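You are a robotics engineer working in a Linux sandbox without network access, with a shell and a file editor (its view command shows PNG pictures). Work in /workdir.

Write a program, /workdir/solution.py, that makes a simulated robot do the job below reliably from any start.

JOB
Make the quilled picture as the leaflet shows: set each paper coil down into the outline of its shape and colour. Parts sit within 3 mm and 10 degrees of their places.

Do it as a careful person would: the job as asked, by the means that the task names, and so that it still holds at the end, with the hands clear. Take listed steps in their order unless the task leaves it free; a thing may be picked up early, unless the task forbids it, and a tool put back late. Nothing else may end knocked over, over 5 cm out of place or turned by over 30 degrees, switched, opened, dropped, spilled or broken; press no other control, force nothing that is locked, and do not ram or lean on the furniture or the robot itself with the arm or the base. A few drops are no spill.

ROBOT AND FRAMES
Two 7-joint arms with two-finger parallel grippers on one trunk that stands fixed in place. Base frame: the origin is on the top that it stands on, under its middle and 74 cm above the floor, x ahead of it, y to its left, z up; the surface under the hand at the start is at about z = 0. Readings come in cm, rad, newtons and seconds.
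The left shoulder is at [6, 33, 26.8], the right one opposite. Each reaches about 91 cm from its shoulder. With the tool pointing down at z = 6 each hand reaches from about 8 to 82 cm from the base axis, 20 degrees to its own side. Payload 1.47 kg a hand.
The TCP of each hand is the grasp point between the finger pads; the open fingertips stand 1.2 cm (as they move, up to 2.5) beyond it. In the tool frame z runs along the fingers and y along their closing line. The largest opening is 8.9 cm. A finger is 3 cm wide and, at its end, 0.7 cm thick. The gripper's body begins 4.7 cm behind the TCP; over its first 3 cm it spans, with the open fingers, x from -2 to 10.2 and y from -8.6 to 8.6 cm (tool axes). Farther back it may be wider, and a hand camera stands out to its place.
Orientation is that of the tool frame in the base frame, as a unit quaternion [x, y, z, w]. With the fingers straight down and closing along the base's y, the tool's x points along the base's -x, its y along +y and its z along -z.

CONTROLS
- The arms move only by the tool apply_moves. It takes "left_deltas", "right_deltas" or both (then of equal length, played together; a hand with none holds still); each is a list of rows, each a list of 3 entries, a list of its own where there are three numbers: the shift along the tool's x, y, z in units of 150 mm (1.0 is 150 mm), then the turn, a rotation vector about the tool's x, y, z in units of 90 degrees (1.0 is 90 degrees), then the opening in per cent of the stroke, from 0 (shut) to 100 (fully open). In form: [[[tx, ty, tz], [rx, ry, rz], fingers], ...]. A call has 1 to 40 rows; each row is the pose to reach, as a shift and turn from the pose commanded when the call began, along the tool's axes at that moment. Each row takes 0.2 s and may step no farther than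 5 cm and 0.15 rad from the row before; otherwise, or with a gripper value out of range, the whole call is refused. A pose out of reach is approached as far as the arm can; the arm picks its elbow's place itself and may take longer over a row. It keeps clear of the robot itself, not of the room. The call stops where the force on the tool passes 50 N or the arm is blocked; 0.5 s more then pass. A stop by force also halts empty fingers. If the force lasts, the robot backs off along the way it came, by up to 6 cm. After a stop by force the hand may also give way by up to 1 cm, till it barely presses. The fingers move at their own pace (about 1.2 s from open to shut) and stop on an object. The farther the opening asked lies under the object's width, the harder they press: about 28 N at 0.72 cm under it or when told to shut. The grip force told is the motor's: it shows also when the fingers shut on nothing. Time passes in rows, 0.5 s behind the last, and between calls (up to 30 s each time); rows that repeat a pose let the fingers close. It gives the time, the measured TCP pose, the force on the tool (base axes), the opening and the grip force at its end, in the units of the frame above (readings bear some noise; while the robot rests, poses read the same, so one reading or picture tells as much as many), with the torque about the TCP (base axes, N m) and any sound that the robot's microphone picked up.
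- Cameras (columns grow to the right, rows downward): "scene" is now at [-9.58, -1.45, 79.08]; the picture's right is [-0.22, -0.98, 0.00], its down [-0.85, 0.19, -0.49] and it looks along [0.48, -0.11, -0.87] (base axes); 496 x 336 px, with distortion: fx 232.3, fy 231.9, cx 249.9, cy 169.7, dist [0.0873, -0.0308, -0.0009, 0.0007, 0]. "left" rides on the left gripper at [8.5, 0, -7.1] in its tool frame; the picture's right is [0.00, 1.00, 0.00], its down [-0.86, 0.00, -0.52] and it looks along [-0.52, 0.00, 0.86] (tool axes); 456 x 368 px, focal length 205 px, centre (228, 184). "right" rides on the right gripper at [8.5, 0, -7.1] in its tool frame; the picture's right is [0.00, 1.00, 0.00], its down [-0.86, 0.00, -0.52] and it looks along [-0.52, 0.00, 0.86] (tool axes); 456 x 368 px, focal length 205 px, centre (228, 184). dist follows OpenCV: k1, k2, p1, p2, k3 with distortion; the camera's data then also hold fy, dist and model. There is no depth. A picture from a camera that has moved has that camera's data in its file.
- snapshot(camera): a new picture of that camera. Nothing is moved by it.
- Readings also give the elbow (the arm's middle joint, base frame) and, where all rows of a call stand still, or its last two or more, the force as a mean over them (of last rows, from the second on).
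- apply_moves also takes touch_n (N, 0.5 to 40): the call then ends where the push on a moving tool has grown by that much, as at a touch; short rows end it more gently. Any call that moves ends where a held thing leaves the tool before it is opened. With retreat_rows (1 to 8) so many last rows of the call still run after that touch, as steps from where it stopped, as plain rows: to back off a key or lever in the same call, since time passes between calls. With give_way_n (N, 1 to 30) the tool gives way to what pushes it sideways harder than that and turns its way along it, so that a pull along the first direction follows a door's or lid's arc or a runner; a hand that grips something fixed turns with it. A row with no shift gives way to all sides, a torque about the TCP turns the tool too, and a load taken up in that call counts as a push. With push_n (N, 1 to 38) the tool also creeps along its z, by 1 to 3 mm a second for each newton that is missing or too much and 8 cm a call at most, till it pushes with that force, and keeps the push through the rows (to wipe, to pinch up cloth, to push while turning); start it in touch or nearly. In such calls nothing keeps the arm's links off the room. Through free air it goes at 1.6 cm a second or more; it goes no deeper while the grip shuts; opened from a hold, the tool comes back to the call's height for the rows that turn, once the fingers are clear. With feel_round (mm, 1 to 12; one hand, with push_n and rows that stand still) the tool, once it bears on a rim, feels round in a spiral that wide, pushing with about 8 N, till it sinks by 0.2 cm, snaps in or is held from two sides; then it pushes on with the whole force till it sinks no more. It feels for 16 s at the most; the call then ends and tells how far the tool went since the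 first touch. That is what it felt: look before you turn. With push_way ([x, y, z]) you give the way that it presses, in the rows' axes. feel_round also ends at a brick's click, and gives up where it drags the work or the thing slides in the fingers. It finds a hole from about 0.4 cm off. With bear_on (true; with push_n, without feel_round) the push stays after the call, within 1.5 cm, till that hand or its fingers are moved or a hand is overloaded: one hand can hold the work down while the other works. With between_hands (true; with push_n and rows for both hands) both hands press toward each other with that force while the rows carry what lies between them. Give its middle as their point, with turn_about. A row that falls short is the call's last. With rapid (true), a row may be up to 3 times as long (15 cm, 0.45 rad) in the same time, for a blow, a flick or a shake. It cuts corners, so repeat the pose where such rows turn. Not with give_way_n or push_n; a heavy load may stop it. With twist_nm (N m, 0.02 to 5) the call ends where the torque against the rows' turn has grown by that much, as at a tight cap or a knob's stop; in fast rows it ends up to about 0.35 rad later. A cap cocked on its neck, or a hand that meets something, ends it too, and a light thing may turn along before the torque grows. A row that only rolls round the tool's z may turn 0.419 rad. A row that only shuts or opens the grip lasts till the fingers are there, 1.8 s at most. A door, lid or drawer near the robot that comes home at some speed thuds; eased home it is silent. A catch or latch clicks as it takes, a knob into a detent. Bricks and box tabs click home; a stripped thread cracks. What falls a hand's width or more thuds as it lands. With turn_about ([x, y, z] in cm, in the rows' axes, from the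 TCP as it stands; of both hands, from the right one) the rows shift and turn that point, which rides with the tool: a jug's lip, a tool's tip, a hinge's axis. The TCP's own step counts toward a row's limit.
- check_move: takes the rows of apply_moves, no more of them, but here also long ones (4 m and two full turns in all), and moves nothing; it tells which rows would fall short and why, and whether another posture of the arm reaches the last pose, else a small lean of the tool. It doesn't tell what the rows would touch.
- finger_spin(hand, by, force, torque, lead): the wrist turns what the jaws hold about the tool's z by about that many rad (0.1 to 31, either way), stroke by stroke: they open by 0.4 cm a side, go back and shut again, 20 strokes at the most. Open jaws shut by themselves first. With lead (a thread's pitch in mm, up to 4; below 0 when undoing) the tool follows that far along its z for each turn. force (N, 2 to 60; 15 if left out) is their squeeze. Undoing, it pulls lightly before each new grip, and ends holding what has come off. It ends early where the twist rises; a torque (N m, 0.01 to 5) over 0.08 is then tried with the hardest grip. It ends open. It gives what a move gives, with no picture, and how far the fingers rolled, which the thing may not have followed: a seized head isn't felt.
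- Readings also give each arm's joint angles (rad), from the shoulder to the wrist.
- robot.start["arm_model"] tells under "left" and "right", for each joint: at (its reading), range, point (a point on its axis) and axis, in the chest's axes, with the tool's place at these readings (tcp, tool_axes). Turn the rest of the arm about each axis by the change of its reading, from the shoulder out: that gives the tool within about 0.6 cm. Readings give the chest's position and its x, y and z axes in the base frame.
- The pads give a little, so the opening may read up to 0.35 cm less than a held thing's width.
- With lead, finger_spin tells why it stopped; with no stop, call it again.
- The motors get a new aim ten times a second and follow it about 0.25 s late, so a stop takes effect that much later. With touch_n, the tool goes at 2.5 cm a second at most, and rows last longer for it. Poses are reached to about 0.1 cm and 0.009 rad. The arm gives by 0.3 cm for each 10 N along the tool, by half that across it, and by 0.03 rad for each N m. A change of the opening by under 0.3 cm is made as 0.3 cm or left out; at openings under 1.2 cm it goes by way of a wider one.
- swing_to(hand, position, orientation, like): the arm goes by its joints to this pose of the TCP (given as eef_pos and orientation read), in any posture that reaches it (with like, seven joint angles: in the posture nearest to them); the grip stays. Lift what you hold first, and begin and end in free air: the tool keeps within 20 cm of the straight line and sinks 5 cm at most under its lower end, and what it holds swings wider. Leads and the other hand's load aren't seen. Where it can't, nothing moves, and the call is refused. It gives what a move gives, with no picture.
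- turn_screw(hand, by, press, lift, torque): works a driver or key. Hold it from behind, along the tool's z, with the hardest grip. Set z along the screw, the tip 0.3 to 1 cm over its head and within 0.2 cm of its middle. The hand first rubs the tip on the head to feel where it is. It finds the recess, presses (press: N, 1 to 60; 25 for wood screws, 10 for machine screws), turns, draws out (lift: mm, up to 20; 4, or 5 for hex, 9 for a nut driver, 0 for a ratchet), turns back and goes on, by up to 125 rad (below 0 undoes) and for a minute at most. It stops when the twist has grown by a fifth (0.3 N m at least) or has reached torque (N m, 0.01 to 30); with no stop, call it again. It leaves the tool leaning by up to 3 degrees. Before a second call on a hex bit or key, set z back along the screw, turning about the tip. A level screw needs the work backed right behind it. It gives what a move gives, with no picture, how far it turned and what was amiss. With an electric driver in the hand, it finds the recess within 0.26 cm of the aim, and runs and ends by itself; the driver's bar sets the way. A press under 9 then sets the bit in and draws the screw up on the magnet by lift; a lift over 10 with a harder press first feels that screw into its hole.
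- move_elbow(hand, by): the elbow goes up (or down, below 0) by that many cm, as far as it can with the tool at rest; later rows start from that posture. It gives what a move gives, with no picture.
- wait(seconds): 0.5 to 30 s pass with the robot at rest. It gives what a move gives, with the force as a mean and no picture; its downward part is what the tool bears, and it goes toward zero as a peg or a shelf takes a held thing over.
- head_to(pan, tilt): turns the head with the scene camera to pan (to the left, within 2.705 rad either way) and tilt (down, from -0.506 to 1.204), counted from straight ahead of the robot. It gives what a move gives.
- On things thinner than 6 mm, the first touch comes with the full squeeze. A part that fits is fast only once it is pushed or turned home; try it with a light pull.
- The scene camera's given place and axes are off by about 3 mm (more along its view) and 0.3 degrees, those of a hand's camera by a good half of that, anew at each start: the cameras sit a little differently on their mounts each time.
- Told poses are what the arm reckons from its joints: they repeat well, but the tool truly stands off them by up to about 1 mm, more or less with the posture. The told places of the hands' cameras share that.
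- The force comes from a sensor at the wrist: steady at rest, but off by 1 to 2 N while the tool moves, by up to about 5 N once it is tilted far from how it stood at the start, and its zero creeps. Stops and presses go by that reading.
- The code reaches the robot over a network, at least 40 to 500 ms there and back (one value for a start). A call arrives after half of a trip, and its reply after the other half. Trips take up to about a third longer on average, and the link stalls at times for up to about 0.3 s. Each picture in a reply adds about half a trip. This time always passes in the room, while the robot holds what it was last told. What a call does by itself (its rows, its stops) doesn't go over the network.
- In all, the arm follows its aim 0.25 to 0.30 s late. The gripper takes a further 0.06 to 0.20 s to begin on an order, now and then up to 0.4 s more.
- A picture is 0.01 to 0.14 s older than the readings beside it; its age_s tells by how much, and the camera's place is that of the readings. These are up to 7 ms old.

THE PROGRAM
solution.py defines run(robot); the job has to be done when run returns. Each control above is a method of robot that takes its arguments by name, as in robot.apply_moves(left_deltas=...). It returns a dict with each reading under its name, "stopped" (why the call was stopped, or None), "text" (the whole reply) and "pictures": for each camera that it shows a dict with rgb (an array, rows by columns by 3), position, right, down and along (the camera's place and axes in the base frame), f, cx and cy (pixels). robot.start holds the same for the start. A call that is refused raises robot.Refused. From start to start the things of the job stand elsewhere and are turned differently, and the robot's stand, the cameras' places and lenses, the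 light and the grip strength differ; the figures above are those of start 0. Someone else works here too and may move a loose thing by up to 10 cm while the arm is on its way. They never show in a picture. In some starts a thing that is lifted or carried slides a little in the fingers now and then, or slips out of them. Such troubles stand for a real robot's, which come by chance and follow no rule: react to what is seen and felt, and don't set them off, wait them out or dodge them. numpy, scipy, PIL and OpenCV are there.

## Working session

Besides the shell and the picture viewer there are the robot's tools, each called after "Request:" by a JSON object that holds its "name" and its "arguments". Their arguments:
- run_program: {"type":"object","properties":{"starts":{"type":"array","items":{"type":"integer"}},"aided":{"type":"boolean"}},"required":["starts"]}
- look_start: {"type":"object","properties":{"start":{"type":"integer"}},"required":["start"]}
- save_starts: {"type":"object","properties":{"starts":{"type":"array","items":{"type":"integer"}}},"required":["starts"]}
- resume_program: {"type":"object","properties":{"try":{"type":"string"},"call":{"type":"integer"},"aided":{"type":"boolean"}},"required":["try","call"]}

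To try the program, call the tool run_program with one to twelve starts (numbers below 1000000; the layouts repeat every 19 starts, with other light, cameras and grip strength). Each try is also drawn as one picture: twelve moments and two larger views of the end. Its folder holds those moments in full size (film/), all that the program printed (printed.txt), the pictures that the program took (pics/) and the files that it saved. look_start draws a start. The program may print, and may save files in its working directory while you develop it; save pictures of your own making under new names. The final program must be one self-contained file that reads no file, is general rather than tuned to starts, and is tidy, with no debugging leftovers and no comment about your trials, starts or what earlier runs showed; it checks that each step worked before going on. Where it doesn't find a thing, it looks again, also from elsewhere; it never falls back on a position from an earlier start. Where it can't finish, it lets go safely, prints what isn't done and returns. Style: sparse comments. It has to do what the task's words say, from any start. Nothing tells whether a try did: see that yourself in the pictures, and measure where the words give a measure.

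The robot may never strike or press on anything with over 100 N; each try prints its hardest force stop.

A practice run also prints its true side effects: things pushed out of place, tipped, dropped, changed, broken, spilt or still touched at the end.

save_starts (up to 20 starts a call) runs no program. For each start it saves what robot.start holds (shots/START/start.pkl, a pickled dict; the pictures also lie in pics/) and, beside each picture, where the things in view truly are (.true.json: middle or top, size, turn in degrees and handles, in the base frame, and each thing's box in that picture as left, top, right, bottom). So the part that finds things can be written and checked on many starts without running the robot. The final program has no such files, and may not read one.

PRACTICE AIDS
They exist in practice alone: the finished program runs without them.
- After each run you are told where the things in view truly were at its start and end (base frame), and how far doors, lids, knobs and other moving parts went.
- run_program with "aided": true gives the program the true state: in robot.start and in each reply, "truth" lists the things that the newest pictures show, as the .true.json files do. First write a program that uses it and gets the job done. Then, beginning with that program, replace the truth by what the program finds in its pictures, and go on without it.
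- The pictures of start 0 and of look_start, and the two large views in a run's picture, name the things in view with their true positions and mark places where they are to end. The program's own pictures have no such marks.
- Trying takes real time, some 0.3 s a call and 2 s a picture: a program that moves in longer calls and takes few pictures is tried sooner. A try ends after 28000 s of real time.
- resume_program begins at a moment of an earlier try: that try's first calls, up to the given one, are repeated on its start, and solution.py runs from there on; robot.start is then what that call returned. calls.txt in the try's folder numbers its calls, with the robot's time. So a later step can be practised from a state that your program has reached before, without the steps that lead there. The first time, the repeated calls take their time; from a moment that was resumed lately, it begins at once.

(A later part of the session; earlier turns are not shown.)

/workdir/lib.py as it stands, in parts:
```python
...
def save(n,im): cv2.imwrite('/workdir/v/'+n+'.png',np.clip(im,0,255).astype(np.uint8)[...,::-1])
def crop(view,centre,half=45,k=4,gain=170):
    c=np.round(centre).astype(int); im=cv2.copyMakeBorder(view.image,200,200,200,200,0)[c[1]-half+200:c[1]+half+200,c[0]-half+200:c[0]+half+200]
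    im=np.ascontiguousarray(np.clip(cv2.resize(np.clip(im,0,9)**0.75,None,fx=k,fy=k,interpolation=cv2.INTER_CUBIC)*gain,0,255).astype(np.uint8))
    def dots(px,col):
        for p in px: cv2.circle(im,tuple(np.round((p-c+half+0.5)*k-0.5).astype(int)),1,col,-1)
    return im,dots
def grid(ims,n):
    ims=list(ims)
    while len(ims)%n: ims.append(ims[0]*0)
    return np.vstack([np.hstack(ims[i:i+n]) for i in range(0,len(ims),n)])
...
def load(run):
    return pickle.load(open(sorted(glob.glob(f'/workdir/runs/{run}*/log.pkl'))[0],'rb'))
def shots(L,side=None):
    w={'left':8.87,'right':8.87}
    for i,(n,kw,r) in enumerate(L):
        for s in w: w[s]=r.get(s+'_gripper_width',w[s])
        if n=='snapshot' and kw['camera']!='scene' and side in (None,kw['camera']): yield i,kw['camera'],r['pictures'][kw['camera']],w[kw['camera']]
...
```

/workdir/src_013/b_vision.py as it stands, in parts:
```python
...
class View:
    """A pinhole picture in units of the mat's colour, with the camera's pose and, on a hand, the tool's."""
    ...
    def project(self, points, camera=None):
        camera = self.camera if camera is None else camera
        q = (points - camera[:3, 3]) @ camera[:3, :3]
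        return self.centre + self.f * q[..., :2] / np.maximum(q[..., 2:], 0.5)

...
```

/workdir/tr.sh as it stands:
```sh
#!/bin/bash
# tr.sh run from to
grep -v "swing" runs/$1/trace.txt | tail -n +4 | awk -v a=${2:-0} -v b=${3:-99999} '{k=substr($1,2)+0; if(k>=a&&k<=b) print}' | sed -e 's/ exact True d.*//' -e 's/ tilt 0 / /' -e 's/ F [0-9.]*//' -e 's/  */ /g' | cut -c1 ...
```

Request:
{"name": "run_program", "arguments": {"starts": [4,6,1,12], "aided": true}}

```text
start 4: the program ran to its end; ended at 3737 s after 2145 calls; force stops 0; side effects: none; picture: runs/013_start4/film.png
truly, at the start (base frame, cm): framed quilling board middle [29.9, 5.7, 1.6], turned -91.0 degrees; brown round coil middle [33.9, 39.5, 1.3], turned -94.0 degrees; orange petal coil middle [25.9, -28.2, 1.3], turned 113.0 degrees; yellow petal coil middle [38.8, 24.3, 1.3], turned -116.0 degrees; orange petal coil middle [40.6, 32.2, 1.3], turned 106.0 degrees; yellow petal coil middle [28.0, 26.7, 1.3], turned 43.0 degrees; orange petal coil middle [32.9, -21.1, 1.3], turned 89.0 degrees; yellow petal coil middle [32.7, -28.3, 1.3], turned -82.0 degrees; orange petal coil middle [26.7, -15.5, 1.3], turned 125.0 degrees; yellow petal coil middle [43.8, 6.3, 1.3], turned 101.0 degrees; green leaf coil middle [43.8, 13.8, 1.3], turned 102.0 degrees; green leaf coil middle [20.2, 32.5, 1.3], turned -72.0 degrees; purple oval coil middle [39.7, -21.2, 1.3], turned 67.0 degrees; blue wing coil middle [18.0, -26.3, 1.3], turned 66.0 degrees; blue wing coil middle [33.4, -15.6, 1.3], turned -62.0 degrees; pink wing coil middle [33.8, 32.3, 1.3], turned -105.0 degrees
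truly, at the end (base frame, cm): framed quilling board middle [29.6, 4.7, 1.6], turned -90.0 degrees; brown round coil middle [31.7, 9.5, 2.9], turned 156.0 degrees; orange petal coil middle [24.7, -8.1, 3.5], turned 172.0 degrees; yellow petal coil middle [27.9, 10.9, 2.9], turned 158.0 degrees; orange petal coil middle [35.4, 11.0, 2.9], turned 23.0 degrees; yellow petal coil middle [35.3, 8.0, 2.9], turned -22.0 degrees; orange petal coil middle [27.5, -6.0, 3.0], turned -1.0 degrees; yellow petal coil middle [30.2, 5.8, 2.9], turned -112.0 degrees; orange petal coil middle [30.1, 13.2, 2.9], turned 113.0 degrees; yellow petal coil middle [33.1, 13.1, 2.9], turned 68.0 degrees; green leaf coil middle [23.0, 12.3, 2.9], turned 74.0 degrees; green leaf coil middle [23.1, 6.4, 2.9], turned -75.0 degrees; purple oval coil middle [33.7, -1.9, 2.9], turned 165.0 degrees; blue wing coil middle [35.7, 0.4, 2.9], turned 47.0 degrees; blue wing coil middle [34.4, -5.0, 2.9], turned -77.0 degrees; pink wing coil middle [31.4, -3.7, 2.9], turned -143.0 degrees
[93 164s] STOP apply_moves stopped in row 4 (right hand): the held thing left the tool; the commanded pose is now the measured one
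[107 187s] STOP apply_moves stopped in row 3 (right hand): the held thing left the tool; the commanded pose is now the measured one
[133 235s] STOP apply_moves stopped in row 4 (right hand): the held thing left the tool; the commanded pose is now the measured one
[156 280s] STOP apply_moves stopped in row 1 (right hand): the held thing left the tool; the commanded pose is now the measured one
[159 283s] STOP apply_moves stopped in row 3 (right hand): the held thing left the tool; the commanded pose is now the measured one
[185 331s] STOP apply_moves stopped in row 3 (right hand): the held thing left the tool; the commanded pose is now the measured one
[211 378s] STOP apply_moves stopped in row 3 (right hand): the held thing left the tool; the commanded pose is now the measured one
[237 425s] STOP apply_moves stopped in row 4 (right hand): the held thing left the tool; the commanded pose is now the measured one
[263 473s] STOP apply_moves stopped in row 4 (right hand): the held thing left the tool; the commanded pose is now the measured one
[287 518s] STOP apply_moves stopped in row 5 (right hand): the held thing left the tool; the commanded pose is now the measured one
Not done, these outlines are still empty: orange, orange
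{'FAILED': 6, 'SEARCH': 25, 'EXAMINE': 26, 'LOST': 15, 'MISS': 67, 'NOT SEATED': 2, 'NO GRASP': 4, 'SHORT': 2, 'SLID': 2, 'set_down': 31, '] swing': 102, 'DROP': 6} sim 3736s cpu 233s calls 2146

start 6: the program ran to its end; ended at 3038 s after 1483 calls; force stops 0; side effects: none; picture: runs/013_start6/film.png
truly, at the start (base frame, cm): framed quilling board middle [34.5, 1.0, 1.6], turned -90.0 degrees; brown round coil middle [37.9, 34.9, 1.3], turned -93.0 degrees; orange petal coil middle [31.1, -32.9, 1.3], turned 114.0 degrees; yellow petal coil middle [44.7, 20.5, 1.3], turned -70.0 degrees; orange petal coil middle [44.7, 27.7, 1.3], turned 107.0 degrees; yellow petal coil middle [31.1, 20.5, 1.3], turned -95.0 degrees; orange petal coil middle [37.9, -25.7, 1.3], turned 90.0 degrees; yellow petal coil middle [37.9, -32.9, 1.3], turned -81.0 degrees; orange petal coil middle [46.8, -20.6, 1.3], turned -152.0 degrees; yellow petal coil middle [31.1, -18.5, 1.3], turned -87.0 degrees; green leaf coil middle [40.2, 21.3, 1.3], turned 91.0 degrees; green leaf coil middle [24.3, 27.7, 1.3], turned -71.0 degrees; purple oval coil middle [44.7, -25.7, 1.3], turned 68.0 degrees; blue wing coil middle [8.1, -17.2, 0.8], turned -87.0 degrees; blue wing coil middle [36.5, -20.3, 1.3], turned -31.0 degrees; pink wing coil middle [37.9, 27.7, 1.3], turned -104.0 degrees
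truly, at the end (base frame, cm): framed quilling board middle [34.7, 1.1, 1.6], turned -90.0 degrees; brown round coil middle [36.7, 5.9, 2.9], turned 177.0 degrees; orange petal coil middle [33.0, 4.3, 2.9], turned -158.0 degrees; yellow petal coil middle [33.0, 7.4, 2.9], turned 158.0 degrees; orange petal coil middle [40.3, 7.4, 2.9], turned 23.0 degrees; yellow petal coil middle [35.1, 2.2, 2.9], turned -112.0 degrees; orange petal coil middle [35.8, -14.5, 1.3], turned 123.0 degrees; yellow petal coil middle [38.0, -13.9, 2.2], turned -16.0 degrees; orange petal coil middle [35.1, 9.5, 2.9], turned 113.0 degrees; yellow petal coil middle [40.4, 4.3, 2.9], turned -22.0 degrees; green leaf coil middle [28.0, 8.8, 2.9], turned -105.0 degrees; green leaf coil middle [28.1, 2.8, 2.9], turned 105.0 degrees; purple oval coil middle [38.8, -5.5, 2.9], turned 165.0 degrees; blue wing coil middle [39.4, -8.5, 2.9], turned -77.0 degrees; blue wing coil middle [40.8, -3.2, 2.9], turned 47.0 degrees; pink wing coil middle [36.5, -7.3, 2.9], turned -143.0 degrees
[124 257s] STOP apply_moves stopped in row 3 (right hand): the held thing left the tool; the commanded pose is now the measured one
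[136 280s] STOP apply_moves stopped in row 1 (right hand): the held thing left the tool; the commanded pose is now the measured one
[137 282s] STOP apply_moves stopped in row 1 (right hand): the held thing left the tool; the commanded pose is now the measured one
[158 321s] STOP apply_moves stopped in row 3 (right hand): the held thing left the tool; the commanded pose is now the measured one
[175 356s] STOP apply_moves stopped in row 1 (right hand): the held thing left the tool; the commanded pose is now the measured one
[178 360s] STOP apply_moves stopped in row 3 (right hand): the held thing left the tool; the commanded pose is now the measured one
[812 1673s] STOP apply_moves stopped in row 9 (right hand): the held thing left the tool; the commanded pose is now the measured one
[969 1962s] STOP apply_moves stopped in row 3 (left hand): the held thing left the tool; the commanded pose is now the measured one
[1221 2497s] STOP apply_moves stopped in row 1 (right hand): the held thing left the tool; the commanded pose is now the measured one
[1225 2503s] STOP apply_moves stopped in row 3 (right hand): the held thing left the tool; the commanded pose is now the measured one
Not done, these outlines are still empty: orange, yellow
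{'SEARCH': 16, 'EXAMINE': 62, 'LOST': 14, 'MISS': 3, 'NO GRASP': 32, 'SHORT': 7, 'SLID': 2, 'set_down': 17, '] swing': 46, 'DROP': 8} sim 3037s cpu 156s calls 1484

start 1: the program ran to its end; ended at 1238 s after 847 calls; force stops 0; side effects: none; picture: runs/013_start1/film.png
truly, at the start (base frame, cm): framed quilling board middle [35.4, 7.0, 1.6], turned -90.0 degrees; brown round coil middle [39.0, 40.9, 1.3], turned -94.0 degrees; orange petal coil middle [31.7, -26.8, 1.3], turned 113.0 degrees; yellow petal coil middle [49.4, 20.1, 1.3], turned 114.0 degrees; orange petal coil middle [45.8, 33.6, 1.3], turned 107.0 degrees; yellow petal coil middle [32.1, 26.6, 1.3], turned -96.0 degrees; orange petal coil middle [38.5, -19.7, 1.3], turned 89.0 degrees; yellow petal coil middle [38.5, -26.9, 1.3], turned -82.0 degrees; orange petal coil middle [45.4, -12.6, 1.3], turned 68.0 degrees; yellow petal coil middle [31.8, -12.4, 1.3], turned -88.0 degrees; green leaf coil middle [38.9, 26.5, 1.3], turned 78.0 degrees; green leaf coil middle [25.4, 33.8, 1.3], turned -71.0 degrees; purple oval coil middle [45.3, -19.8, 1.3], turned 68.0 degrees; blue wing coil middle [13.4, -23.6, 0.8], turned 24.0 degrees; blue wing coil middle [37.2, -14.4, 1.3], turned -60.0 degrees; pink wing coil middle [39.0, 33.7, 1.3], turned -104.0 degrees
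truly, at the end (base frame, cm): framed quilling board middle [35.4, 7.0, 1.6], turned -90.0 degrees; brown round coil middle [37.4, 11.8, 2.9], turned 176.0 degrees; orange petal coil middle [33.7, 10.3, 2.9], turned -158.0 degrees; yellow petal coil middle [39.0, 15.5, 2.9], turned 67.0 degrees; orange petal coil middle [35.9, 15.5, 2.9], turned 112.0 degrees; yellow petal coil middle [33.8, 13.4, 2.9], turned 156.0 degrees; orange petal coil middle [38.9, 8.1, 2.9], turned -68.0 degrees; yellow petal coil middle [41.1, 10.3, 2.9], turned -23.0 degrees; orange petal coil middle [41.1, 13.3, 2.9], turned 22.0 degrees; yellow petal coil middle [35.8, 8.2, 2.9], turned -113.0 degrees; green leaf coil middle [28.8, 14.8, 2.9], turned 74.0 degrees; green leaf coil middle [31.1, 16.2, 3.1], turned -88.0 degrees; purple oval coil middle [39.4, 0.4, 2.9], turned 164.0 degrees; blue wing coil middle [41.4, 2.7, 2.9], turned 47.0 degrees; blue wing coil middle [40.0, -2.6, 2.9], turned -77.0 degrees; pink wing coil middle [37.1, -1.3, 2.9], turned -143.0 degrees
[141 214s] STOP apply_moves stopped in row 1 (right hand): the held thing left the tool; the commanded pose is now the measured one
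[144 217s] STOP apply_moves stopped in row 3 (right hand): the held thing left the tool; the commanded pose is now the measured one
Not done, these outlines are still empty: green
{'SEARCH': 7, 'EXAMINE': 25, 'LOST': 9, 'MISS': 1, 'NO GRASP': 10, 'SLID': 2, 'set_down': 13, '] swing': 22, 'DROP': 8} sim 1238s cpu 89s calls 848

start 12: the program ran to its end; ended at 1116 s after 745 calls; force stops 0; side effects: none; picture: runs/013_start12/film.png
truly, at the start (base frame, cm): framed quilling board middle [30.7, 9.2, 1.6], turned -177.0 degrees; brown round coil middle [34.0, 41.1, 1.3], turned -94.0 degrees; orange petal coil middle [26.7, -26.7, 1.3], turned 113.0 degrees; yellow petal coil middle [39.7, 25.2, 1.3], turned -118.0 degrees; orange petal coil middle [40.8, 33.8, 1.3], turned 107.0 degrees; yellow petal coil middle [27.1, 26.7, 1.3], turned -96.0 degrees; orange petal coil middle [33.5, -19.5, 1.3], turned 89.0 degrees; yellow petal coil middle [33.5, -26.7, 1.3], turned -82.0 degrees; orange petal coil middle [40.3, -6.5, 1.3], turned 90.0 degrees; yellow petal coil middle [26.8, -12.3, 1.3], turned -88.0 degrees; green leaf coil middle [32.7, 24.0, 1.3], turned -161.0 degrees; green leaf coil middle [20.4, 34.0, 1.3], turned -71.0 degrees; purple oval coil middle [40.3, -19.6, 1.3], turned 68.0 degrees; blue wing coil middle [16.6, -29.9, 1.3], turned -93.0 degrees; blue wing coil middle [36.1, -13.3, 1.3], turned -15.0 degrees; pink wing coil middle [34.0, 33.9, 1.3], turned -104.0 degrees
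truly, at the end (base frame, cm): framed quilling board middle [30.6, 9.2, 1.6], turned -177.0 degrees; brown round coil middle [35.5, 7.5, 2.9], turned 149.0 degrees; orange petal coil middle [32.0, 5.7, 2.9], turned -155.0 degrees; yellow petal coil middle [31.8, 8.8, 2.9], turned 161.0 degrees; orange petal coil middle [37.3, 3.9, 2.9], turned -64.0 degrees; yellow petal coil middle [34.2, 3.7, 2.9], turned -109.0 degrees; orange petal coil middle [39.2, 9.2, 2.9], turned 26.0 degrees; yellow petal coil middle [39.3, 6.2, 2.9], turned -19.0 degrees; orange petal coil middle [33.9, 11.0, 2.9], turned 115.0 degrees; yellow petal coil middle [36.9, 11.1, 2.9], turned 71.0 degrees; green leaf coil middle [32.0, 15.8, 2.9], turned -162.0 degrees; green leaf coil middle [36.3, 22.4, 1.4], turned -51.0 degrees; purple oval coil middle [24.3, 4.8, 2.9], turned 78.0 degrees; blue wing coil middle [26.6, 2.9, 2.9], turned -40.0 degrees; blue wing coil middle [21.3, 3.9, 2.9], turned -164.0 degrees; pink wing coil middle [26.8, 6.0, 2.9], turned 26.0 degrees
Not done, these outlines are still empty: green
{'SEARCH': 4, 'EXAMINE': 19, 'LOST': 7, 'MISS': 2, 'NOT SEATED': 2, 'NO GRASP': 7, 'set_down': 9, '] swing': 11, 'DROP': 7} sim 1116s cpu 78s calls 746
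```

```bash
cd /workdir; W=170 ./tr.sh 013_start4 0 330; grep -h elbow runs/013*/trace.txt
```

```text
[36 64s] grip True left brown at [33.93 39.48 1.3 ] sc 0.97 cost 0.0 lean 0 turn 77 w 2.28/2.29
[40 74s] insert False brown dz 0.37 at [31.99 10.46] MISS
[45 82s] insert True brown dz -0.04 at [32.01 10.51]
[54 95s] grip True left orange at [40.29 33.2 1.3 ] sc 0.97 cost 0.0 lean 0 turn 106 w 2.00/2.00
[58 105s] insert True orange dz -0.02 at [36.7 12.26]
[68 120s] grip True right orange at [ 25.91 -14.76 1.3 ] sc 0.91 cost 0.0 lean 0 turn -97 w 2.00/2.00
[70 126s] DROP orange at [26.67 -1.78 7.77]
[77 137s] locate orange [26.22 -4.11 3.33] tilt 36 yaw -179 agree 0.63
[85 151s] locate orange [26.11 -4.01 3.5 ] tilt 71 yaw 153 agree 0.97
[85 151s] examine EXAMINE orange [27.26 8.49 7.71]
[85 151s] still_holds LOST [26.24 -4.08 9.48]
[92 162s] grip True right orange at [26.11 -4.01 3.5 ] tilt 71 sc 0.97 cost 21.0 lean 0 turn 15 w 4.03/3.08 exact False d [-1.81 0.95 -0.56 -0.46 -0.83 0.23]
[93 164s] STOP apply_moves stopped in row 4 (right hand): the held thing left the tool; the commanded pose is now the measured one
[93 164s] travel SHORT right [ 24.84 -13.42 7.8 ] [27.23 -3.9 7.5 ] 'time: 164.1\nleft_eef_pos: [33.64, 43.59, 14.95]\nleft_orientation: [0.706, 0.708, -0.003, -0.002]\nl
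[99 174s] locate orange [26.31 -4.5 3.18] tilt 89 yaw 164 agree 0.94
[99 174s] examine EXAMINE orange [27.23 -3.9 7.5 ]
[99 174s] still_holds LOST [27.25 -3.94 9.52]
[99 174s] set_down right [27.25 -3.94 9.52] lean 0
[106 185s] grip True right orange at [26.31 -4.5 3.18] tilt 89 sc 0.94 cost 21.0 lean 0 turn 20 w 4.14/3.08 exact False d [-4.53 -0.38 -0.7 0.21 1.7 0.04]
[107 187s] STOP apply_moves stopped in row 3 (right hand): the held thing left the tool; the commanded pose is now the measured one
[119 211s] locate orange [28.66 -5.29 2.41] tilt 89 yaw -18 agree 0.62
[125 221s] locate orange [26.65 -4.72 3.17] tilt 89 yaw 164 agree 0.96
[125 221s] examine EXAMINE orange [ 23.72 -12.66 7.83]
[125 221s] still_holds LOST [28.62 -5.26 9.52]
[125 221s] set_down right [28.62 -5.26 9.52] lean 0
[132 233s] grip True right orange at [26.65 -4.72 3.17] tilt 89 sc 0.96 cost 21.0 lean 0 turn 21 w 4.15/3.04 exact False d [-3.85 1.54 0.71 -0.15 2.16 0. ]
[133 235s] STOP apply_moves stopped in row 4 (right hand): the held thing left the tool; the commanded pose is now the measured one
[145 259s] locate orange [26.97 -4.83 3.14] tilt 89 yaw 164 agree 0.98
[151 269s] locate orange [26.99 -4.82 3.15] tilt 90 yaw 164 agree 0.92
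[151 269s] examine EXAMINE orange [ 22.22 -12.8 7.88]
[151 269s] still_holds LOST [26.94 -4.8 9.47]
[151 269s] set_down right [26.94 -4.8 9.47] lean 0
[156 280s] STOP apply_moves stopped in row 1 (right hand): the held thing left the tool; the commanded pose is now the measured one
[158 281s] grip True right orange at [26.99 -4.82 3.15] tilt 90 sc 0.92 cost 21.0 lean 0 turn 21 w 4.16/2.95 exact False d [-4.13 0.99 0.6 0. 2.5 -0. ]
[159 283s] STOP apply_moves stopped in row 3 (right hand): the held thing left the tool; the commanded pose is now the measured one
[171 308s] locate orange [27.38 -4.86 3.12] tilt 88 yaw 164 agree 0.95
[177 317s] locate orange [27.36 -4.83 3.15] tilt 89 yaw 164 agree 0.98
[177 317s] examine EXAMINE orange [ 22.14 -12.66 7.82]
[177 317s] still_holds LOST [27.4 -4.84 9.51]
[177 317s] set_down right [27.4 -4.84 9.51] lean 0
[184 328s] grip True right orange at [27.36 -4.83 3.15] tilt 89 sc 0.98 cost 21.0 lean 0 turn 22 w 4.16/2.92 exact False d [-3.75 0.78 -0.14 0.68 2.17 0.03]
[185 331s] STOP apply_moves stopped in row 3 (right hand): the held thing left the tool; the commanded pose is now the measured one
[197 355s] locate orange [27.69 -4.81 3.15] tilt 88 yaw 164 agree 0.96
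[203 364s] locate orange [27.68 -4.8 3.16] tilt 89 yaw 163 agree 0.93
[203 364s] examine EXAMINE orange [ 22.09 -12.67 7.73]
[203 364s] still_holds LOST [27.68 -4.8 9.51]
[203 364s] set_down right [27.68 -4.8 9.51] lean 0
[210 376s] grip True right orange at [27.68 -4.8 3.16] tilt 89 sc 0.93 cost 21.0 lean 0 turn 22 w 4.16/2.92 exact False d [-3.56 0.47 -0.26 0.58 2.35 -0. ]
[211 378s] STOP apply_moves stopped in row 3 (right hand): the held thing left the tool; the commanded pose is now the measured one
[223 402s] locate orange [27.96 -4.84 3.14] tilt 88 yaw 165 agree 0.94
[229 412s] locate orange [27.97 -4.83 3.14] tilt 88 yaw 164 agree 0.96
[229 412s] examine EXAMINE orange [ 22. -12.73 7.79]
[229 412s] still_holds LOST [27.93 -4.84 9.44]
[229 412s] set_down right [27.93 -4.84 9.44] lean 0
[236 423s] grip True right orange at [27.97 -4.83 3.14] tilt 88 sc 0.96 cost 21.0 lean 0 turn 23 w 4.16/3.01 exact False d [-3.39 1.35 0.43 0.6 2.18 0.09]
[237 425s] STOP apply_moves stopped in row 4 (right hand): the held thing left the tool; the commanded pose is now the measured one
[249 449s] locate orange [28.27 -4.82 3.1 ] tilt 87 yaw 164 agree 0.93
[255 459s] locate orange [28.26 -4.83 3.14] tilt 90 yaw 163 agree 0.91
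[255 459s] examine EXAMINE orange [ 22.13 -12.79 7.79]
[255 459s] still_holds LOST [28.23 -4.77 9.48]
[255 459s] set_down right [28.23 -4.77 9.48] lean 0
[262 471s] grip True right orange at [28.26 -4.83 3.14] tilt 90 sc 0.91 cost 21.0 lean 0 turn 23 w 4.16/2.95 exact False d [-3.32 1.01 0.4 0.29 2.24 -0.03]
[263 473s] STOP apply_moves stopped in row 4 (right hand): the held thing left the tool; the commanded pose is now the measured one
[275 497s] locate orange [28.62 -4.87 3.13] tilt 88 yaw 164 agree 0.94
[281 507s] locate orange [28.6 -4.85 3.14] tilt 90 yaw 164 agree 0.87
[281 507s] examine EXAMINE orange [ 22.02 -12.67 7.76]
[281 507s] still_holds LOST [28.62 -4.87 9.51]
[281 507s] set_down right [28.62 -4.87 9.51] lean 0
[286 516s] grip True right orange at [28.6 -4.85 3.14] tilt 90 sc 0.87 cost 21.0 lean 0 turn 23 w 4.16/4.16 exact False d [-0.75 1.34 1.41 0.82 -0.5 -0.16]
[287 518s] STOP apply_moves stopped in row 5 (right hand): the held thing left the tool; the commanded pose is now the measured one
[287 518s] travel SHORT right [ 24.79 -13.24 7.8 ] [29.68 -4.89 7.81] 'time: 518.0\nleft_eef_pos: [33.64, 43.59, 14.95]\nleft_orientation: [0.706, 0.708, -0.003, -0.002]\
[293 527s] locate orange [28.91 -5.05 3.15] tilt 89 yaw 168 agree 0.90
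[293 527s] examine EXAMINE orange [29.68 -4.89 7.81]
[293 527s] still_holds LOST [29.67 -4.87 9.48]
[293 527s] set_down right [29.67 -4.87 9.48] lean 0
[298 536s] grip True right orange at [28.91 -5.05 3.15] tilt 89 sc 0.90 cost 21.0 lean 0 turn 28 w 4.16/4.12 exact False d [-1.09 -1.58 -1.62 0.53 0.28 0.17]
[303 551s] set_down right [21.98 -8.22 7.84] lean 53
[308 558s] grip True right orange at [ 32.76 -20.15 1.3 ] sc 0.88 cost 0.0 lean 0 turn -117 w 2.00/2.00
[310 566s] DROP orange at [ 31.96 -16.1 7.8 ]
[317 576s] locate orange NONE
[317 576s] examine EXAMINE orange [27.22 8.45 7.84]
[317 576s] still_holds LOST [27.18 8.37 9.45]
[325 591s] locate orange [ 31.07 -16.44 1.59] tilt 88 yaw 116 agree 0.88
[325 591s] examine EXAMINE orange [ 31.04 -16.52 1.5 ]
[330 600s] grip True right orange at [ 25.61 -13.25 1.3 ] sc 0.93 cost 0.0 lean 0 turn 0 w 2.00/2.00
[0] elbow (np.float64(52.66848243667957), 110)
[0] elbow (np.float64(54.99704777397031), 1)
[0] elbow (np.float64(50.2714576749243), 482)
[0] elbow (np.float64(52.66848243667957), 110)
[0] elbow (np.float64(49.48229721790989), 0)
```

```bash
cd /workdir && f() { W=135 ./tr.sh $1 $2 $3 | grep -v "examine EX\|still_holds\|STOP\|cost [0-4]\.[0-9] lean 0 .*w [0-9.]*/[0-9.]*$\|insert True" | sed 's/ exact False d.*/ inexact/;s/ [0-9]*s\]/]/;s/ agree / /;s/ sc / /'; }; declare -f f > f.sh; echo START1; f 013_start1 0 900 | awk '!/NO GRASP/||n++<2'
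```

```text
START1
[65] DROP orange at [32.33 0.76 7.77]
[72] locate orange NONE
[78] locate orange [31.74 -2.38 3.46] tilt 13 yaw 170 0.80
[83] grip True right orange at [31.74 -2.38 3.46] tilt 13 0.80 cost 4.2 lean 0 turn -59 w 1.99/2.03 inexact
[88] set_down right [ 24.83 -12.42 7.81] lean 9
[108] DROP orange at [44.57 -2.36 7.8 ]
[115] locate orange NONE
[123] locate orange [47.52 -8.28 1.5 ] tilt 89 yaw 2 0.93
[143] grip True right orange at [47.52 -8.28 1.5 ] tilt 89 0.93 cost 16.0 lean 0 turn -119 w 4.15/2.95 inexact
[156] locate orange NONE
[156] set_down right [ 24.38 -11.44 9.39] lean 0
[158] search SEARCH ['orange'] -> gr(39,26) ye(49,21) ye(32,25) ye(32,-14) re(25,27) bl(38,-15) gr(25,34) pi(39,33) re(32,34) ye(3
[168] locate orange [47.11 -8.21 1.5 ] tilt 89 yaw 2 0.92
[173] grip True right orange at [47.11 -8.21 1.5 ] tilt 89 0.92 cost 16.0 lean 0 turn -119 w 4.16/4.16 inexact
[178] set_down right [42.83 -5.87 7.84] lean 53
[198] DROP yellow at [35.3 6.55 7.73]
[205] locate yellow [35.11 6.04 3.5 ] tilt 14 yaw -113 0.75
[210] grip True right yellow at [35.11 6.04 3.5 ] tilt 14 0.75 cost 2.9 lean 0 turn 14 w 2.00/2.00 inexact
[212] DROP yellow at [ 29.85 -13.13 7.8 ]
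[219] locate yellow NONE
[219] set_down right [ 29.85 -13.21 9.52] lean 0
[239] DROP yellow at [34.89 5.08 7.81]
[248] locate yellow [33.92 2.72 2.88] tilt 3 yaw -117 0.78
[254] locate yellow [33.93 2.71 2.83] tilt 1 yaw -116 0.84
[259] grip True right yellow at [33.93 2.71 2.83] tilt 1 0.84 cost 5.8 lean 0 turn 12 w 2.00/2.00 inexact
[264] set_down right [ 30.28 -12.58 7.8 ] lean 1
[285] displacement yellow [-0.1 0. ] 0.62 SLID
[287] DROP yellow at [31.92 22.23 7.8 ]
[294] locate yellow [32.3 19.78 3.46] tilt 2 yaw 151 0.84
[300] locate yellow [32.31 19.76 3.42] tilt 2 yaw 151 0.81
[300] set_down left [32.28 19.75 9.5 ] lean 0
[305] grip True left yellow at [32.31 19.76 3.42] tilt 2 0.81 cost 0.2 lean 0 turn -2 w 2.00/2.00 inexact
[310] set_down left [32.04 26.66 7.81] lean 1
[317] DROP yellow at [32.14 14.06 7.78]
[324] locate yellow [32.07 14.82 3.46] tilt 1 yaw 158 0.58
[329] grip True left yellow at [32.07 14.82 3.46] tilt 1 0.58 cost 0.7 lean 0 turn 14 w 2.00/2.00 inexact
[334] set_down left [31.68 26.51 7.84] lean 1
[354] grip True left yellow at [48.95 21.06 1.3 ] 0.78 cost 5.6 lean 0 turn -50 w 2.00/2.00
[382] grip True left green at [25.39 33.87 1.3 ] 0.95 cost 5.4 lean 8 turn -74 w 1.78/1.84 inexact
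[387] set_down left [32.38 26.36 7.89] lean 2
[394] DROP green at [29.71 14.06 7.81]
[401] locate green [31.16 16.25 3.17] tilt 89 yaw 91 0.87
[407] locate green [31.13 16.26 3.2 ] tilt 88 yaw -88 0.92
[407] choose NO GRASP green [31.13 16.26 3.2 ]
[413] locate green [31.13 16.26 3.2 ] tilt 88 yaw -88 0.90
[413] choose NO GRASP green [31.13 16.26 3.2 ]
[419] locate green [31.12 16.27 3.16] tilt 88 yaw -88 0.93
[442] search SEARCH ['green'] -> re(25,27) bl(38,-15) pi(39,33) re(32,34) pu(45,-20) pi(32,-19) re(21,-20) bl(14,-24) gr(31,16)L g
[448] locate green [31.19 16.1 3.19] tilt 89 yaw 92 0.85
[495] locate green NONE
[501] locate green NONE
[501] search SEARCH ['green'] -> re(25,27) bl(37,-15) pi(39,33) re(32,34) pu(45,-20) pi(32,-19) re(21,-20) bl(14,-24) gr(31,16)L
[537] insert False pink dz 0.38 at [38.13 3.27] MISS
[570] grip True right blue at [ 13.93 -23.48 0.8 ] 0.94 cost 9.8 lean 22 turn -11 w 2.09/2.12 inexact
[577] set_down right [ 27.52 -12.78 7.88] lean 21
[611] grip True left red at [25.31 26.67 1.3 ] 0.93 cost 0.2 lean 6 turn 3 w 1.68/1.67 inexact
[616] set_down left [29.87 26.61 7.82] lean 6
[639] grip True right red at [ 21.4 -20.35 1.3 ] 1.00 cost 5.2 lean 6 turn -38 w 1.68/1.73 inexact
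[646] set_down right [ 26.97 -14.71 7.85] lean 6
[653] displacement red [0.2 0.15] 0.46 SLID
[658] set_down right [ 30.29 -12.41 7.85] lean 0
[677] inspect filled 18
[683] locate green [31.14 16.11 3.18] tilt 89 yaw -88 0.93
[685] search SEARCH ['green'] -> gr(31,16)L gr(30,20)
[691] locate green [31.17 16.1 3.18] tilt 90 yaw -88 0.87
[699] locate green [31.16 16.1 3.17] tilt 89 yaw 92 0.94
[744] locate green NONE
[750] locate green NONE
[750] search SEARCH ['green'] -> gr(31,16)L
[758] inspect filled 18
[764] locate green [31.11 16.25 3.17] tilt 88 yaw 92 0.91
[783] search SEARCH ['green'] -> gr(31,16)L gr(29,20)
[789] locate green [31.17 16.11 3.19] tilt 90 yaw -89 0.85
[795] locate green [31.14 16.08 3.19] tilt 90 yaw 92 0.90
[834] locate green NONE
[840] locate green NONE
[840] search SEARCH ['green'] -> gr(31,16)L
[846] inspect filled 18
[0] elbow (np.float64(54.99704777397031), 1)
```

```bash
cd /workdir && source f.sh; echo START12; f 013_start12 0 900 | awk '!/NO GRASP/||n++<2' | cut -c1-120
```

```text
START12
[60] DROP orange at [40.38 27.39 7.79]
[67] locate orange NONE
[117] search SEARCH ['orange'] -> ye(27,26) ye(39,24) gr(33,24) bl(37,-14) pi(34,33) re(27,34) ye(27,-13) gr(20,34) re(2
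[126] insert False orange dz 0.24 at [38.02 2.48] MISS
[129] displacement orange [-0.05 0. ] 0.39
[131] insert False orange dz 0.25 at [37.99 2.56] MISS
[162] DROP yellow at [32.3 12.54 7.82]
[169] locate yellow [32.95 14.06 3.63] tilt 18 yaw -176 0.64
[175] locate yellow [32.97 14.09 3.59] tilt 17 yaw -176 0.70
[180] grip True left yellow at [32.97 14.09 3.59] tilt 17 0.70 cost 16.2 lean 0 turn 112 w 4.00/4.00 inexact
[185] set_down left [38.06 27.21 7.75] lean 25
[209] displacement yellow [-0.05 0. ] 0.48
[209] seated NOT SEATED
[215] set_down right [38.81 -6.37 7.78] lean 0
[225] displacement yellow [-0.05 0. ] 0.47
[225] seated NOT SEATED
[231] set_down right [39.01 -6.31 7.83] lean 0
[278] grip True left green at [20.42 34.06 1.3 ] 0.96 cost 15.6 lean 18 turn 15 w 4.19/4.25 inexact
[280] DROP green at [29.38 28.2 7.82]
[287] locate green NONE
[287] set_down left [29.37 28.2 9.53] lean 0
[296] DROP green at [31.1 25.91 7.8 ]
[303] locate green NONE
[310] DROP green at [34.52 20.96 7.79]
[317] locate green [36.43 22.4 1.44] tilt 89 yaw -52 0.85
[323] locate green [36.41 22.42 1.53] tilt 55 yaw 129 0.50
[323] choose NO GRASP green [36.41 22.42 1.53]
[329] locate green [36.41 22.43 1.44] tilt 89 yaw 129 0.93
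[329] choose NO GRASP green [36.41 22.43 1.44]
[335] locate green [36.43 22.42 1.45] tilt 89 yaw -51 0.92
[378] locate green NONE
[384] locate green NONE
[384] search SEARCH ['green'] -> bl(37,-14) pi(34,34) re(27,34) re(20,27) pi(27,-19) pu(41,-20) re(22,-24) bl(17,-31) gr
[404] DROP blue at [27.23 2.33 7.82]
[411] locate blue [28.42 0.76 3.34] tilt 30 yaw -43 0.83
[416] grip True right blue at [28.42 0.76 3.34] tilt 30 0.83 cost 3.6 lean 0 turn 67 w 2.10/2.11 inexact
[421] set_down right [35.2 -6.18 7.88] lean 26
[455] displacement pink [0. 0.] 0.47
[463] could_travel no right hand would fall short: row 7 (row 7: the arm would meet the robot's body; short by 0.9 cm an
[464] could_travel no right hand would fall short: row 7 (row 7: the arm would meet the robot's body; short by 0.9 cm an
[465] could_travel no right hand would fall short: row 7 (row 7: the arm would meet the robot's body; short by 0.4 cm an
[469] could_travel no right hand would fall short: row 7 (row 7: the arm would meet the robot's body; short by 3.1 cm an
[470] could_travel no right hand would fall short: row 7 (row 7: the arm would meet the robot's body; short by 3.1 cm an
[471] could_travel no right hand would fall short: row 7 (row 7: the arm would meet the robot's body; short by 1.6 cm an
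[472] could_travel no right hand would fall short: row 7 (row 7: the arm would meet the robot's body; short by 0.7 cm an
[473] could_travel no right hand would fall short: row 7 (row 7: the arm would meet the robot's body; short by 1.2 cm an
[474] could_travel no right hand would fall short: row 7 (row 7: the arm would meet the robot's body; short by 0.5 cm an
[481] grip True right blue at [ 16.74 -30.63 1.3 ] 0.84 cost 17.7 lean 24 turn -2 w 3.27/3.19 inexact
[488] set_down right [ 22.58 -11.62 7.86] lean 27
[510] grip True right red at [ 22.32 -23.96 1.3 ] 0.99 cost 0.1 lean 8 turn 1 w 1.68/1.67 inexact
[515] set_down right [ 23.99 -14.39 7.81] lean 9
[524] DROP red at [23.41 -5.67 7.77]
[531] locate red NONE
[538] displacement red [-0.05 0.05] 0.43
[552] grip True left red at [27.2 33.99 1.3 ] 0.99 cost 0.1 lean 4 turn -3 w 1.68/1.67 inexact
[557] set_down left [30.11 29.74 7.82] lean 4
[579] grip True left red at [20.36 26.82 1.3 ] 0.96 cost 1.1 lean 14 turn -7 w 1.68/1.71 inexact
[584] set_down left [29.55 24.41 7.8 ] lean 16
[605] inspect filled 18
[611] locate green [36.42 22.43 1.47] tilt 89 yaw 129 0.93
[617] locate green [36.41 22.44 1.41] tilt 90 yaw 129 0.95
[662] locate green NONE
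[668] locate green NONE
[668] search SEARCH ['green'] -> gr(36,22)L
[674] inspect filled 18
[683] locate green [36.44 22.42 1.52] tilt 56 yaw -52 0.46
[689] locate green [36.42 22.42 1.44] tilt 89 yaw 129 0.93
[730] locate green NONE
[736] locate green NONE
[736] search SEARCH ['green'] -> gr(36,22)L
[742] inspect filled 18
[0] elbow (np.float64(50.2714576749243), 482)
```

```bash
cd /workdir && source f.sh; echo START4; f 013_start4 330 1000 | awk '!/NO GRASP/||n++<2' | cut -c1-110 | head -70; grep -h displacement runs/01[13]*/trace.txt | awk '{$1="";$2="";$3="";print}' | sed 's/  */ /g' | sort | uniq -c | sort -k1nr | head -70 | cut -c5-60 | paste - - - | column -t -s$'\t'
```

```text
START4
[345] grip True right orange at [ 25.46 -27.3 1.3 ] 0.92 cost 4.2 lean 6 turn 96 w 1.99/2.03 inexact
[350] set_down right [ 23.09 -15.2 7.85] lean 0
[359] DROP orange at [25.32 -2.37 7.75]
[366] locate orange [24.25 -2.25 3.24] tilt 20 yaw 152 0.74
[372] locate orange [24.27 -2.28 3.19] tilt 21 yaw 150 0.75
[377] grip True right orange at [24.27 -2.28 3.19] tilt 21 0.75 cost 15.5 lean 0 turn 2 w 4.16/4.32 inexact
[379] DROP orange at [24.58 -9.86 7.8 ]
[386] locate orange NONE
[386] set_down right [ 24.36 -13.95 9.52] lean 0
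[391] grip True right orange at [ 31.07 -16.44 1.59] tilt 88 0.88 cost 19.0 lean 0 turn -6 w 4.15/4.16 inexact
[398] set_down right [21.55 -7.88 7.75] lean 52
[405] DROP orange at [28.81 -6.14 7.79]
[412] locate orange [25.46 -7.18 3.59] tilt 73 yaw -106 0.51
[420] locate orange [27.89 -5.24 3.14] tilt 90 yaw -3 0.95
[424] grip False right orange at [27.89 -5.24 3.14] tilt 90 0.95 cost 16.0 lean 0 turn 33 w 4.20/5.33 FAILED
[432] locate orange [27.9 -5.36 3.17] tilt 90 yaw -3 0.94
[436] grip False right orange at [27.9 -5.36 3.17] tilt 90 0.94 cost 17.3 lean 0 turn -145 w 4.20/5.33 FAILED
[444] locate orange [27.89 -5.36 3.16] tilt 89 yaw -3 0.92
[448] grip False right orange at [27.89 -5.36 3.16] tilt 89 0.92 cost 22.0 lean 0 turn 34 w 4.20/5.33 FAILED
[456] locate orange [27.89 -5.36 3.18] tilt 89 yaw -3 0.93
[460] grip False right orange at [27.89 -5.36 3.18] tilt 89 0.93 cost 23.3 lean 0 turn -147 w 4.20/5.33 FAILED
[468] locate orange [27.84 -5.72 3.18] tilt 89 yaw -3 0.94
[472] grip False right orange at [27.84 -5.72 3.18] tilt 89 0.94 cost 28.0 lean 0 turn 34 w 4.20/5.33 FAILED
[480] locate orange [27.81 -6.24 3.17] tilt 89 yaw -2 0.93
[486] grip False right orange at [27.81 -6.24 3.17] tilt 89 0.93 cost 29.2 lean 0 turn -144 w 4.20/5.27 FAILED
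[493] grip True right yellow at [ 32.8 -29.47 1.3 ] 0.82 cost 0.6 lean 0 turn -88 w 2.00/2.00 inexact
[498] set_down right [ 23.53 -15.26 7.84] lean 0
[506] DROP yellow at [30.13 -4.02 7.81]
[513] locate yellow NONE
[521] locate yellow [29.01 -4.64 3.3 ] tilt 73 yaw -21 0.91
[526] grip True right yellow at [29.01 -4.64 3.3 ] tilt 73 0.91 cost 16.0 lean 0 turn 17 w 4.19/4.19 inexact
[531] set_down right [40.82 -7.14 7.79] lean 52
[541] displacement yellow [0.1 0. ] 0.46 SLID
[541] seated NOT SEATED
[547] set_down right [ 39.57 -14.01 7.84] lean 0
[557] displacement yellow [0.1 0. ] 0.54 SLID
[557] seated NOT SEATED
[563] set_down right [ 39.53 -14.01 7.85] lean 0
[610] grip True left yellow at [43.66 7.43 1.3 ] 0.81 cost 5.6 lean 0 turn -45 w 2.00/2.00
[623] grip True left green at [43.81 13.89 1.3 ] 0.93 cost 5.0 lean 0 turn -51 w 1.80/1.80
[638] grip True left green at [20.22 32.58 1.3 ] 0.93 cost 17.2 lean 18 turn -72 w 1.72/1.87 inexact
[643] set_down left [28.55 26.65 7.79] lean 6
[706] locate orange [27.78 -6.27 3.16] tilt 90 yaw -4 0.93
[728] grip True right blue at [ 18.05 -25.88 1.3 ] 0.95 cost 7.0 lean 18 turn 21 w 2.09/2.16 inexact
[733] set_down right [ 26.8 -15.63 7.81] lean 17
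[753] grip True right red at [ 9.17 -16.43 0.8 ] 0.93 cost 0.8 lean 16 turn -4 w 1.68/1.67 inexact
[758] set_down right [ 22.49 -13.76 7.82] lean 17
[781] grip True left red at [26.98 32.43 1.3 ] 0.95 cost 0.1 lean 4 turn 2 w 1.68/1.67 inexact
[786] set_down left [28.75 26.77 7.81] lean 4
[808] grip True left red at [20.05 25.38 1.3 ] 0.92 cost 0.3 lean 14 turn -2 w 1.68/1.67 inexact
[813] set_down left [29.68 24.41 7.82] lean 15
[823] insert False red dz 1.23 at [23.5 -4.6] MISS
[827] insert False red dz 1.29 at [23.51 -4.55] MISS
[831] insert False red dz 1.24 at [23.56 -4.63] MISS
[835] insert False red dz 1.28 at [23.43 -4.62] MISS
[839] insert False red dz 1.34 at [23.5 -4.7] MISS
[843] insert False red dz 1.26 at [23.5 -4.62] MISS
[847] insert False red dz 1.36 at [23.51 -4.56] MISS
[853] set_down left [27.35 23.71 7.77] lean 0
[866] insert False red dz 1.36 at [23.62 -4.7 ] MISS
[870] insert False red dz 1.39 at [23.5 -4.7] MISS
[874] insert False red dz 1.39 at [23.57 -4.75] MISS
[878] insert False red dz 1.43 at [23.56 -4.69] MISS
[882] insert False red dz 1.40 at [23.56 -4.63] MISS
[886] insert False red dz 1.39 at [23.63 -4.69] MISS
[890] insert False red dz 1.34 at [23.49 -4.67] MISS
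[896] set_down left [27.46 23.67 7.87] lean 0
[909] insert False red dz 1.31 at [23.56 -4.75] MISS
[913] insert False red dz 1.30 at [23.58 -4.69] MISS
[917] insert False red dz 1.29 at [23.58 -4.64] MISSbash: column: command not found
```

```bash
cd /workdir && source f.sh; echo START6; f 013_start6 0 620 | awk '!/NO GRASP/||n++<3' | grep -v "locate" | cut -c1-110 | head -40; for r in runs/01[13]*; do echo -n "$r: "; grep -h displacement $r/trace.txt | sed 's/.*displacement //;s/  */ /g;s/\[ /[/;s/ \]/]/;s/ SLID//' | sort | uniq | head -24 | tr '\n' ';' | sed 's/\([a-z][a-z]\)[a-z]* /\1/g'; echo; done; grep -n "elbow" runs/013*/trace.txt | cut -c1-90; grep -h "^\[\(9[0-9]\|10[0-9]\|11[0-2]\)\] swing" runs/013_start4/trace.txt
```

```text
START6
[45] DROP orange at [43.54 22.85 7.79]
[75] DROP orange at [ 36.57 -11.23 7.79]
[107] DROP orange at [39.42 -2.13 7.81]
[123] grip True right orange at [39.09 -2.14 3.35] tilt 29 0.24 cost 15.7 lean 0 turn -53 w 4.05/2.83 inexact
[124] travel SHORT right [ 42.25 -19.38 7.85] [39.6 -3.39 7.42] 'time: 256.6\nleft_eef_pos: [37.58, 38.83, 15.
[130] set_down right [39.58 -3.34 9.52] lean 0
[139] grip True right orange at [39.25 -2.11 3.33] tilt 66 0.47 cost 11.0 lean 0 turn 119 w 4.14/2.05 inexact
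[141] DROP orange at [ 26.42 -19.78 7.8 ]
[148] set_down right [ 26.42 -19.73 9.46] lean 0
[157] grip True right orange at [ 24.93 -22.77 1.57] tilt 90 0.98 cost 21.0 lean 4 turn 25 w 4.14/3.13 inexact
[168] set_down right [ 25.29 -19.94 9.49] lean 0
[177] grip True right orange at [ 22.69 -21.31 0.96] tilt 88 0.57 cost 21.0 lean 6 turn 21 w 4.10/3.13 inexact
[178] travel SHORT right [ 27.28 -19.07 7.8 ] [ 24.15 -21.33 6.47] 'time: 360.2\nleft_eef_pos: [37.58, 38.83, 
[184] set_down right [ 25.46 -20.51 9.46] lean 0
[191] grip True right orange at [ 24.16 -22.1 1.54] tilt 90 0.94 cost 16.0 lean 4 turn 20 w 4.14/4.13 inexact
[196] set_down right [ 30.33 -23. 7.79] lean 52
[211] choose NO GRASP orange [42.59 24.47 1.53] orange [ 35.04 -13.77 1.65]
[218] choose NO GRASP orange [ 35.04 -13.77 1.65] orange [42.6 24.46 1.53]
[225] choose NO GRASP orange [42.6 24.46 1.53] orange [ 35.05 -13.78 1.67]
[282] search SEARCH ['orange'] -> ye(45,20) ye(31,-20) gr(40,21) pu(45,-26) bl(37,-21) pi(38,27) ye(31,19) gr(
[343] search SEARCH ['orange'] -> ye(45,20) ye(31,-20) gr(40,21) pu(45,-26) bl(37,-21) pi(38,27) ye(31,19) gr(
[350] DROP yellow at [ 31.47 -18.88 7.8 ]
[364] displacement yellow [-0.1 0. ] 0.30 SLID
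[369] set_down right [ 43.16 -18.59 7.8 ] lean 1
[389] DROP yellow at [ 37.07 -25. 7.78]
[437] search SEARCH ['yellow'] -> gr(40,21) pu(45,-26) bl(37,-21) pi(38,27) gr(24,28) re(24,20) pi(31,-25) re(
[445] DROP yellow at [ 38.13 -13.98 7.79]
[454] search SEARCH ['yellow'] -> gr(40,21) pu(45,-26) bl(37,-21) pi(38,27) gr(24,28) re(24,20) pi(31,-25) re(
[517] search SEARCH ['yellow'] -> gr(40,21) pu(45,-26) bl(37,-21) pi(38,27) gr(24,28) re(24,20) pi(31,-25) re(
[590] search SEARCH ['yellow'] -> gr(40,21) pu(45,-26) bl(37,-21) pi(38,27) gr(24,28) re(24,20) pi(31,-26) re(
[596] grip True left green at [40.21 21.3 1.3 ] 0.88 cost 12.5 lean 0 turn 21 w 4.20/4.21
[598] DROP green at [28.14 10.04 7.7 ]
[0] elbow (np.float64(49.48229721790989), 0)
runs/011_start0: re[0.05 0.05] 0.36;ye[-0.05 0.] 0.41;ye[0.45 0.] 0.37;ye[0.45 0.] 0.43;
runs/011_start1: or[-0.35 -0.05] 0.53;or[0.75 0.15] 0.25;ye[0.1 0.] 0.59;
runs/011_start12: or[0. 0.] 0.49;or[0.1 0.] 0.64;or[0.35 0.] 0.28;pi[-0.1 0.] 0.56;pi[0. 0.] 0.46;pi[0. 0.] 0.47;re[0. 0.05] 0.48;re[0. 0.15] 0.49;re[0. 0.] 0.47;re[0. 0.] 0.48;re[0. 0.] 0.49;re[0.05 0.] 0.49;
runs/011_start16: bl[0.1 0.] 0.61;br[0. 0.] 0.39;
runs/011_start4: ye[-0.05 0.] 0.45;ye[-0.05 0.] 0.48;
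runs/011_start6: bl[0.1 0.] 0.44;gr[0.15 0.] 0.64;re[0. 0.] 0.47;re[0. 0.] 0.48;re[0.2 0.15] 0.56;ye[-0.05 0.] 0.39;ye[0.4 0.] 0.36;
runs/013_start1: re[0.2 0.15] 0.46;ye[-0.1 0.] 0.62;
runs/013_start12: or[-0.05 0.] 0.39;pi[0. 0.] 0.47;re[-0.05 0.05] 0.43;ye[-0.05 0.] 0.47;ye[-0.05 0.] 0.48;
runs/013_start4: ye[0.1 0.] 0.46;ye[0.1 0.] 0.54;
runs/013_start6: pu[-0.15 0.] 0.60;ye[-0.1 0.] 0.30;
runs/013_start1/trace.txt:191:[0] elbow (np.float64(54.99704777397031), 1)
runs/013_start12/trace.txt:163:[0] elbow (np.float64(50.2714576749243), 482)
runs/013_start4/trace.txt:413:[0] elbow (np.float64(52.66848243667957), 110)
runs/013_start6/trace.txt:351:[0] elbow (np.float64(49.48229721790989), 0)
[108] swing right like [ 1.52 -0.1  -0.6   2.63 -0.1   0.59 -0.32] -> [1.438, -0.093, -0.522, 2.63, -0.075, 0.592, -0.337] from [0.599, -0.082, 0.333, 2.628, 0.049, 0.586, -0.391]
[111] swing right like [ 0.85 -0.51  0.    2.83  0.    0.82  2.2 ] -> [0.813, -0.508, 0.044, 2.833, 0.028, 0.819, 2.178] from [1.442, -0.609, -0.628, 2.817, -0.449, 0.881, 2.766]
```

```bash
cd /workdir && cat > t52.py <<'E'
from lib import *
ims=[]; seen=set()
for run in ('013_start1','013_start4','013_start6','013_start12'):
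    L=load(run); cal=pickle.load(open(f'runs/{run}/cal.pkl','rb')); best={}
    for i,s,p,w in shots(L):
        for t in L[i][2].get('truth',[]) or []:
            if 'coil' in t['name'] and t['tilt']>100:
                key=(run,t['name'],tuple(np.round(t['centre'])),t['tilt']//10); d=np.linalg.norm(np.array(p['position'])-t['centre'])
                if key not in best or d<best[key][0]: best[key]=(d,i,s,p,w,t)
    for key,(d,i,s,p,w,t) in best.items():
        print(run,i,t['name'],t['centre'],t['yaw'],t['tilt'],round(d))
        if d<15 and len(ims)<12: v=View(p,*cal[s],w); ims.append(crop(v,v.project(np.array(t['centre'])),42,3,130)[0])
    del L
print(t)
if ims: save('a',grid(ims,4))
E
python3 t52.py
```

```text
013_start4 300 orange petal coil [25.5, -14.3, 6.1] 34.0 142 13
013_start4 403 orange petal coil [25.1, -13.7, 1.3] 40.0 180 13
013_start4 332 orange petal coil [30.6, 14.1, 5.2] 111.0 180 13
013_start4 335 orange petal coil [30.6, 14.2, 2.9] 112.0 180 13
013_start4 395 orange petal coil [25.5, -14.2, 6.6] 37.0 143 12
013_start4 426 orange petal coil [30.5, 14.1, 2.9] 112.0 180 16
013_start4 808 orange petal coil [30.1, 13.2, 2.9] 113.0 180 9Traceback (most recent call last):
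  File "/workdir/t52.py", line 12, in <module>
    if d<15 and len(ims)<12: v=View(p,*cal[s],w); ims.append(crop(v,v.project(np.array(t['centre'])),42,3,130)[0])
                                                             ~~~~^^^^^^^^^^^^^^^^^^^^^^^^^^^^^^^^^^^^^^^^^^^^^
  File "/workdir/lib.py", line 7, in crop
    im=np.ascontiguousarray(np.clip(cv2.resize(np.clip(im,0,9)**0.75,None,fx=k,fy=k,interpolation=cv2.INTER_CUBIC)*gain,0,255).astype(np.uint8))
                                    ~~~~~~~~~~^^^^^^^^^^^^^^^^^^^^^^^^^^^^^^^^^^^^^^^^^^^^^^^^^^^^^^^^^^^^^^^^^^^^
cv2.error: OpenCV(4.12.0) /io/opencv/modules/imgproc/src/resize.cpp:4208: error: (-215:Assertion failed) !ssize.empty() in function 'resize'
```

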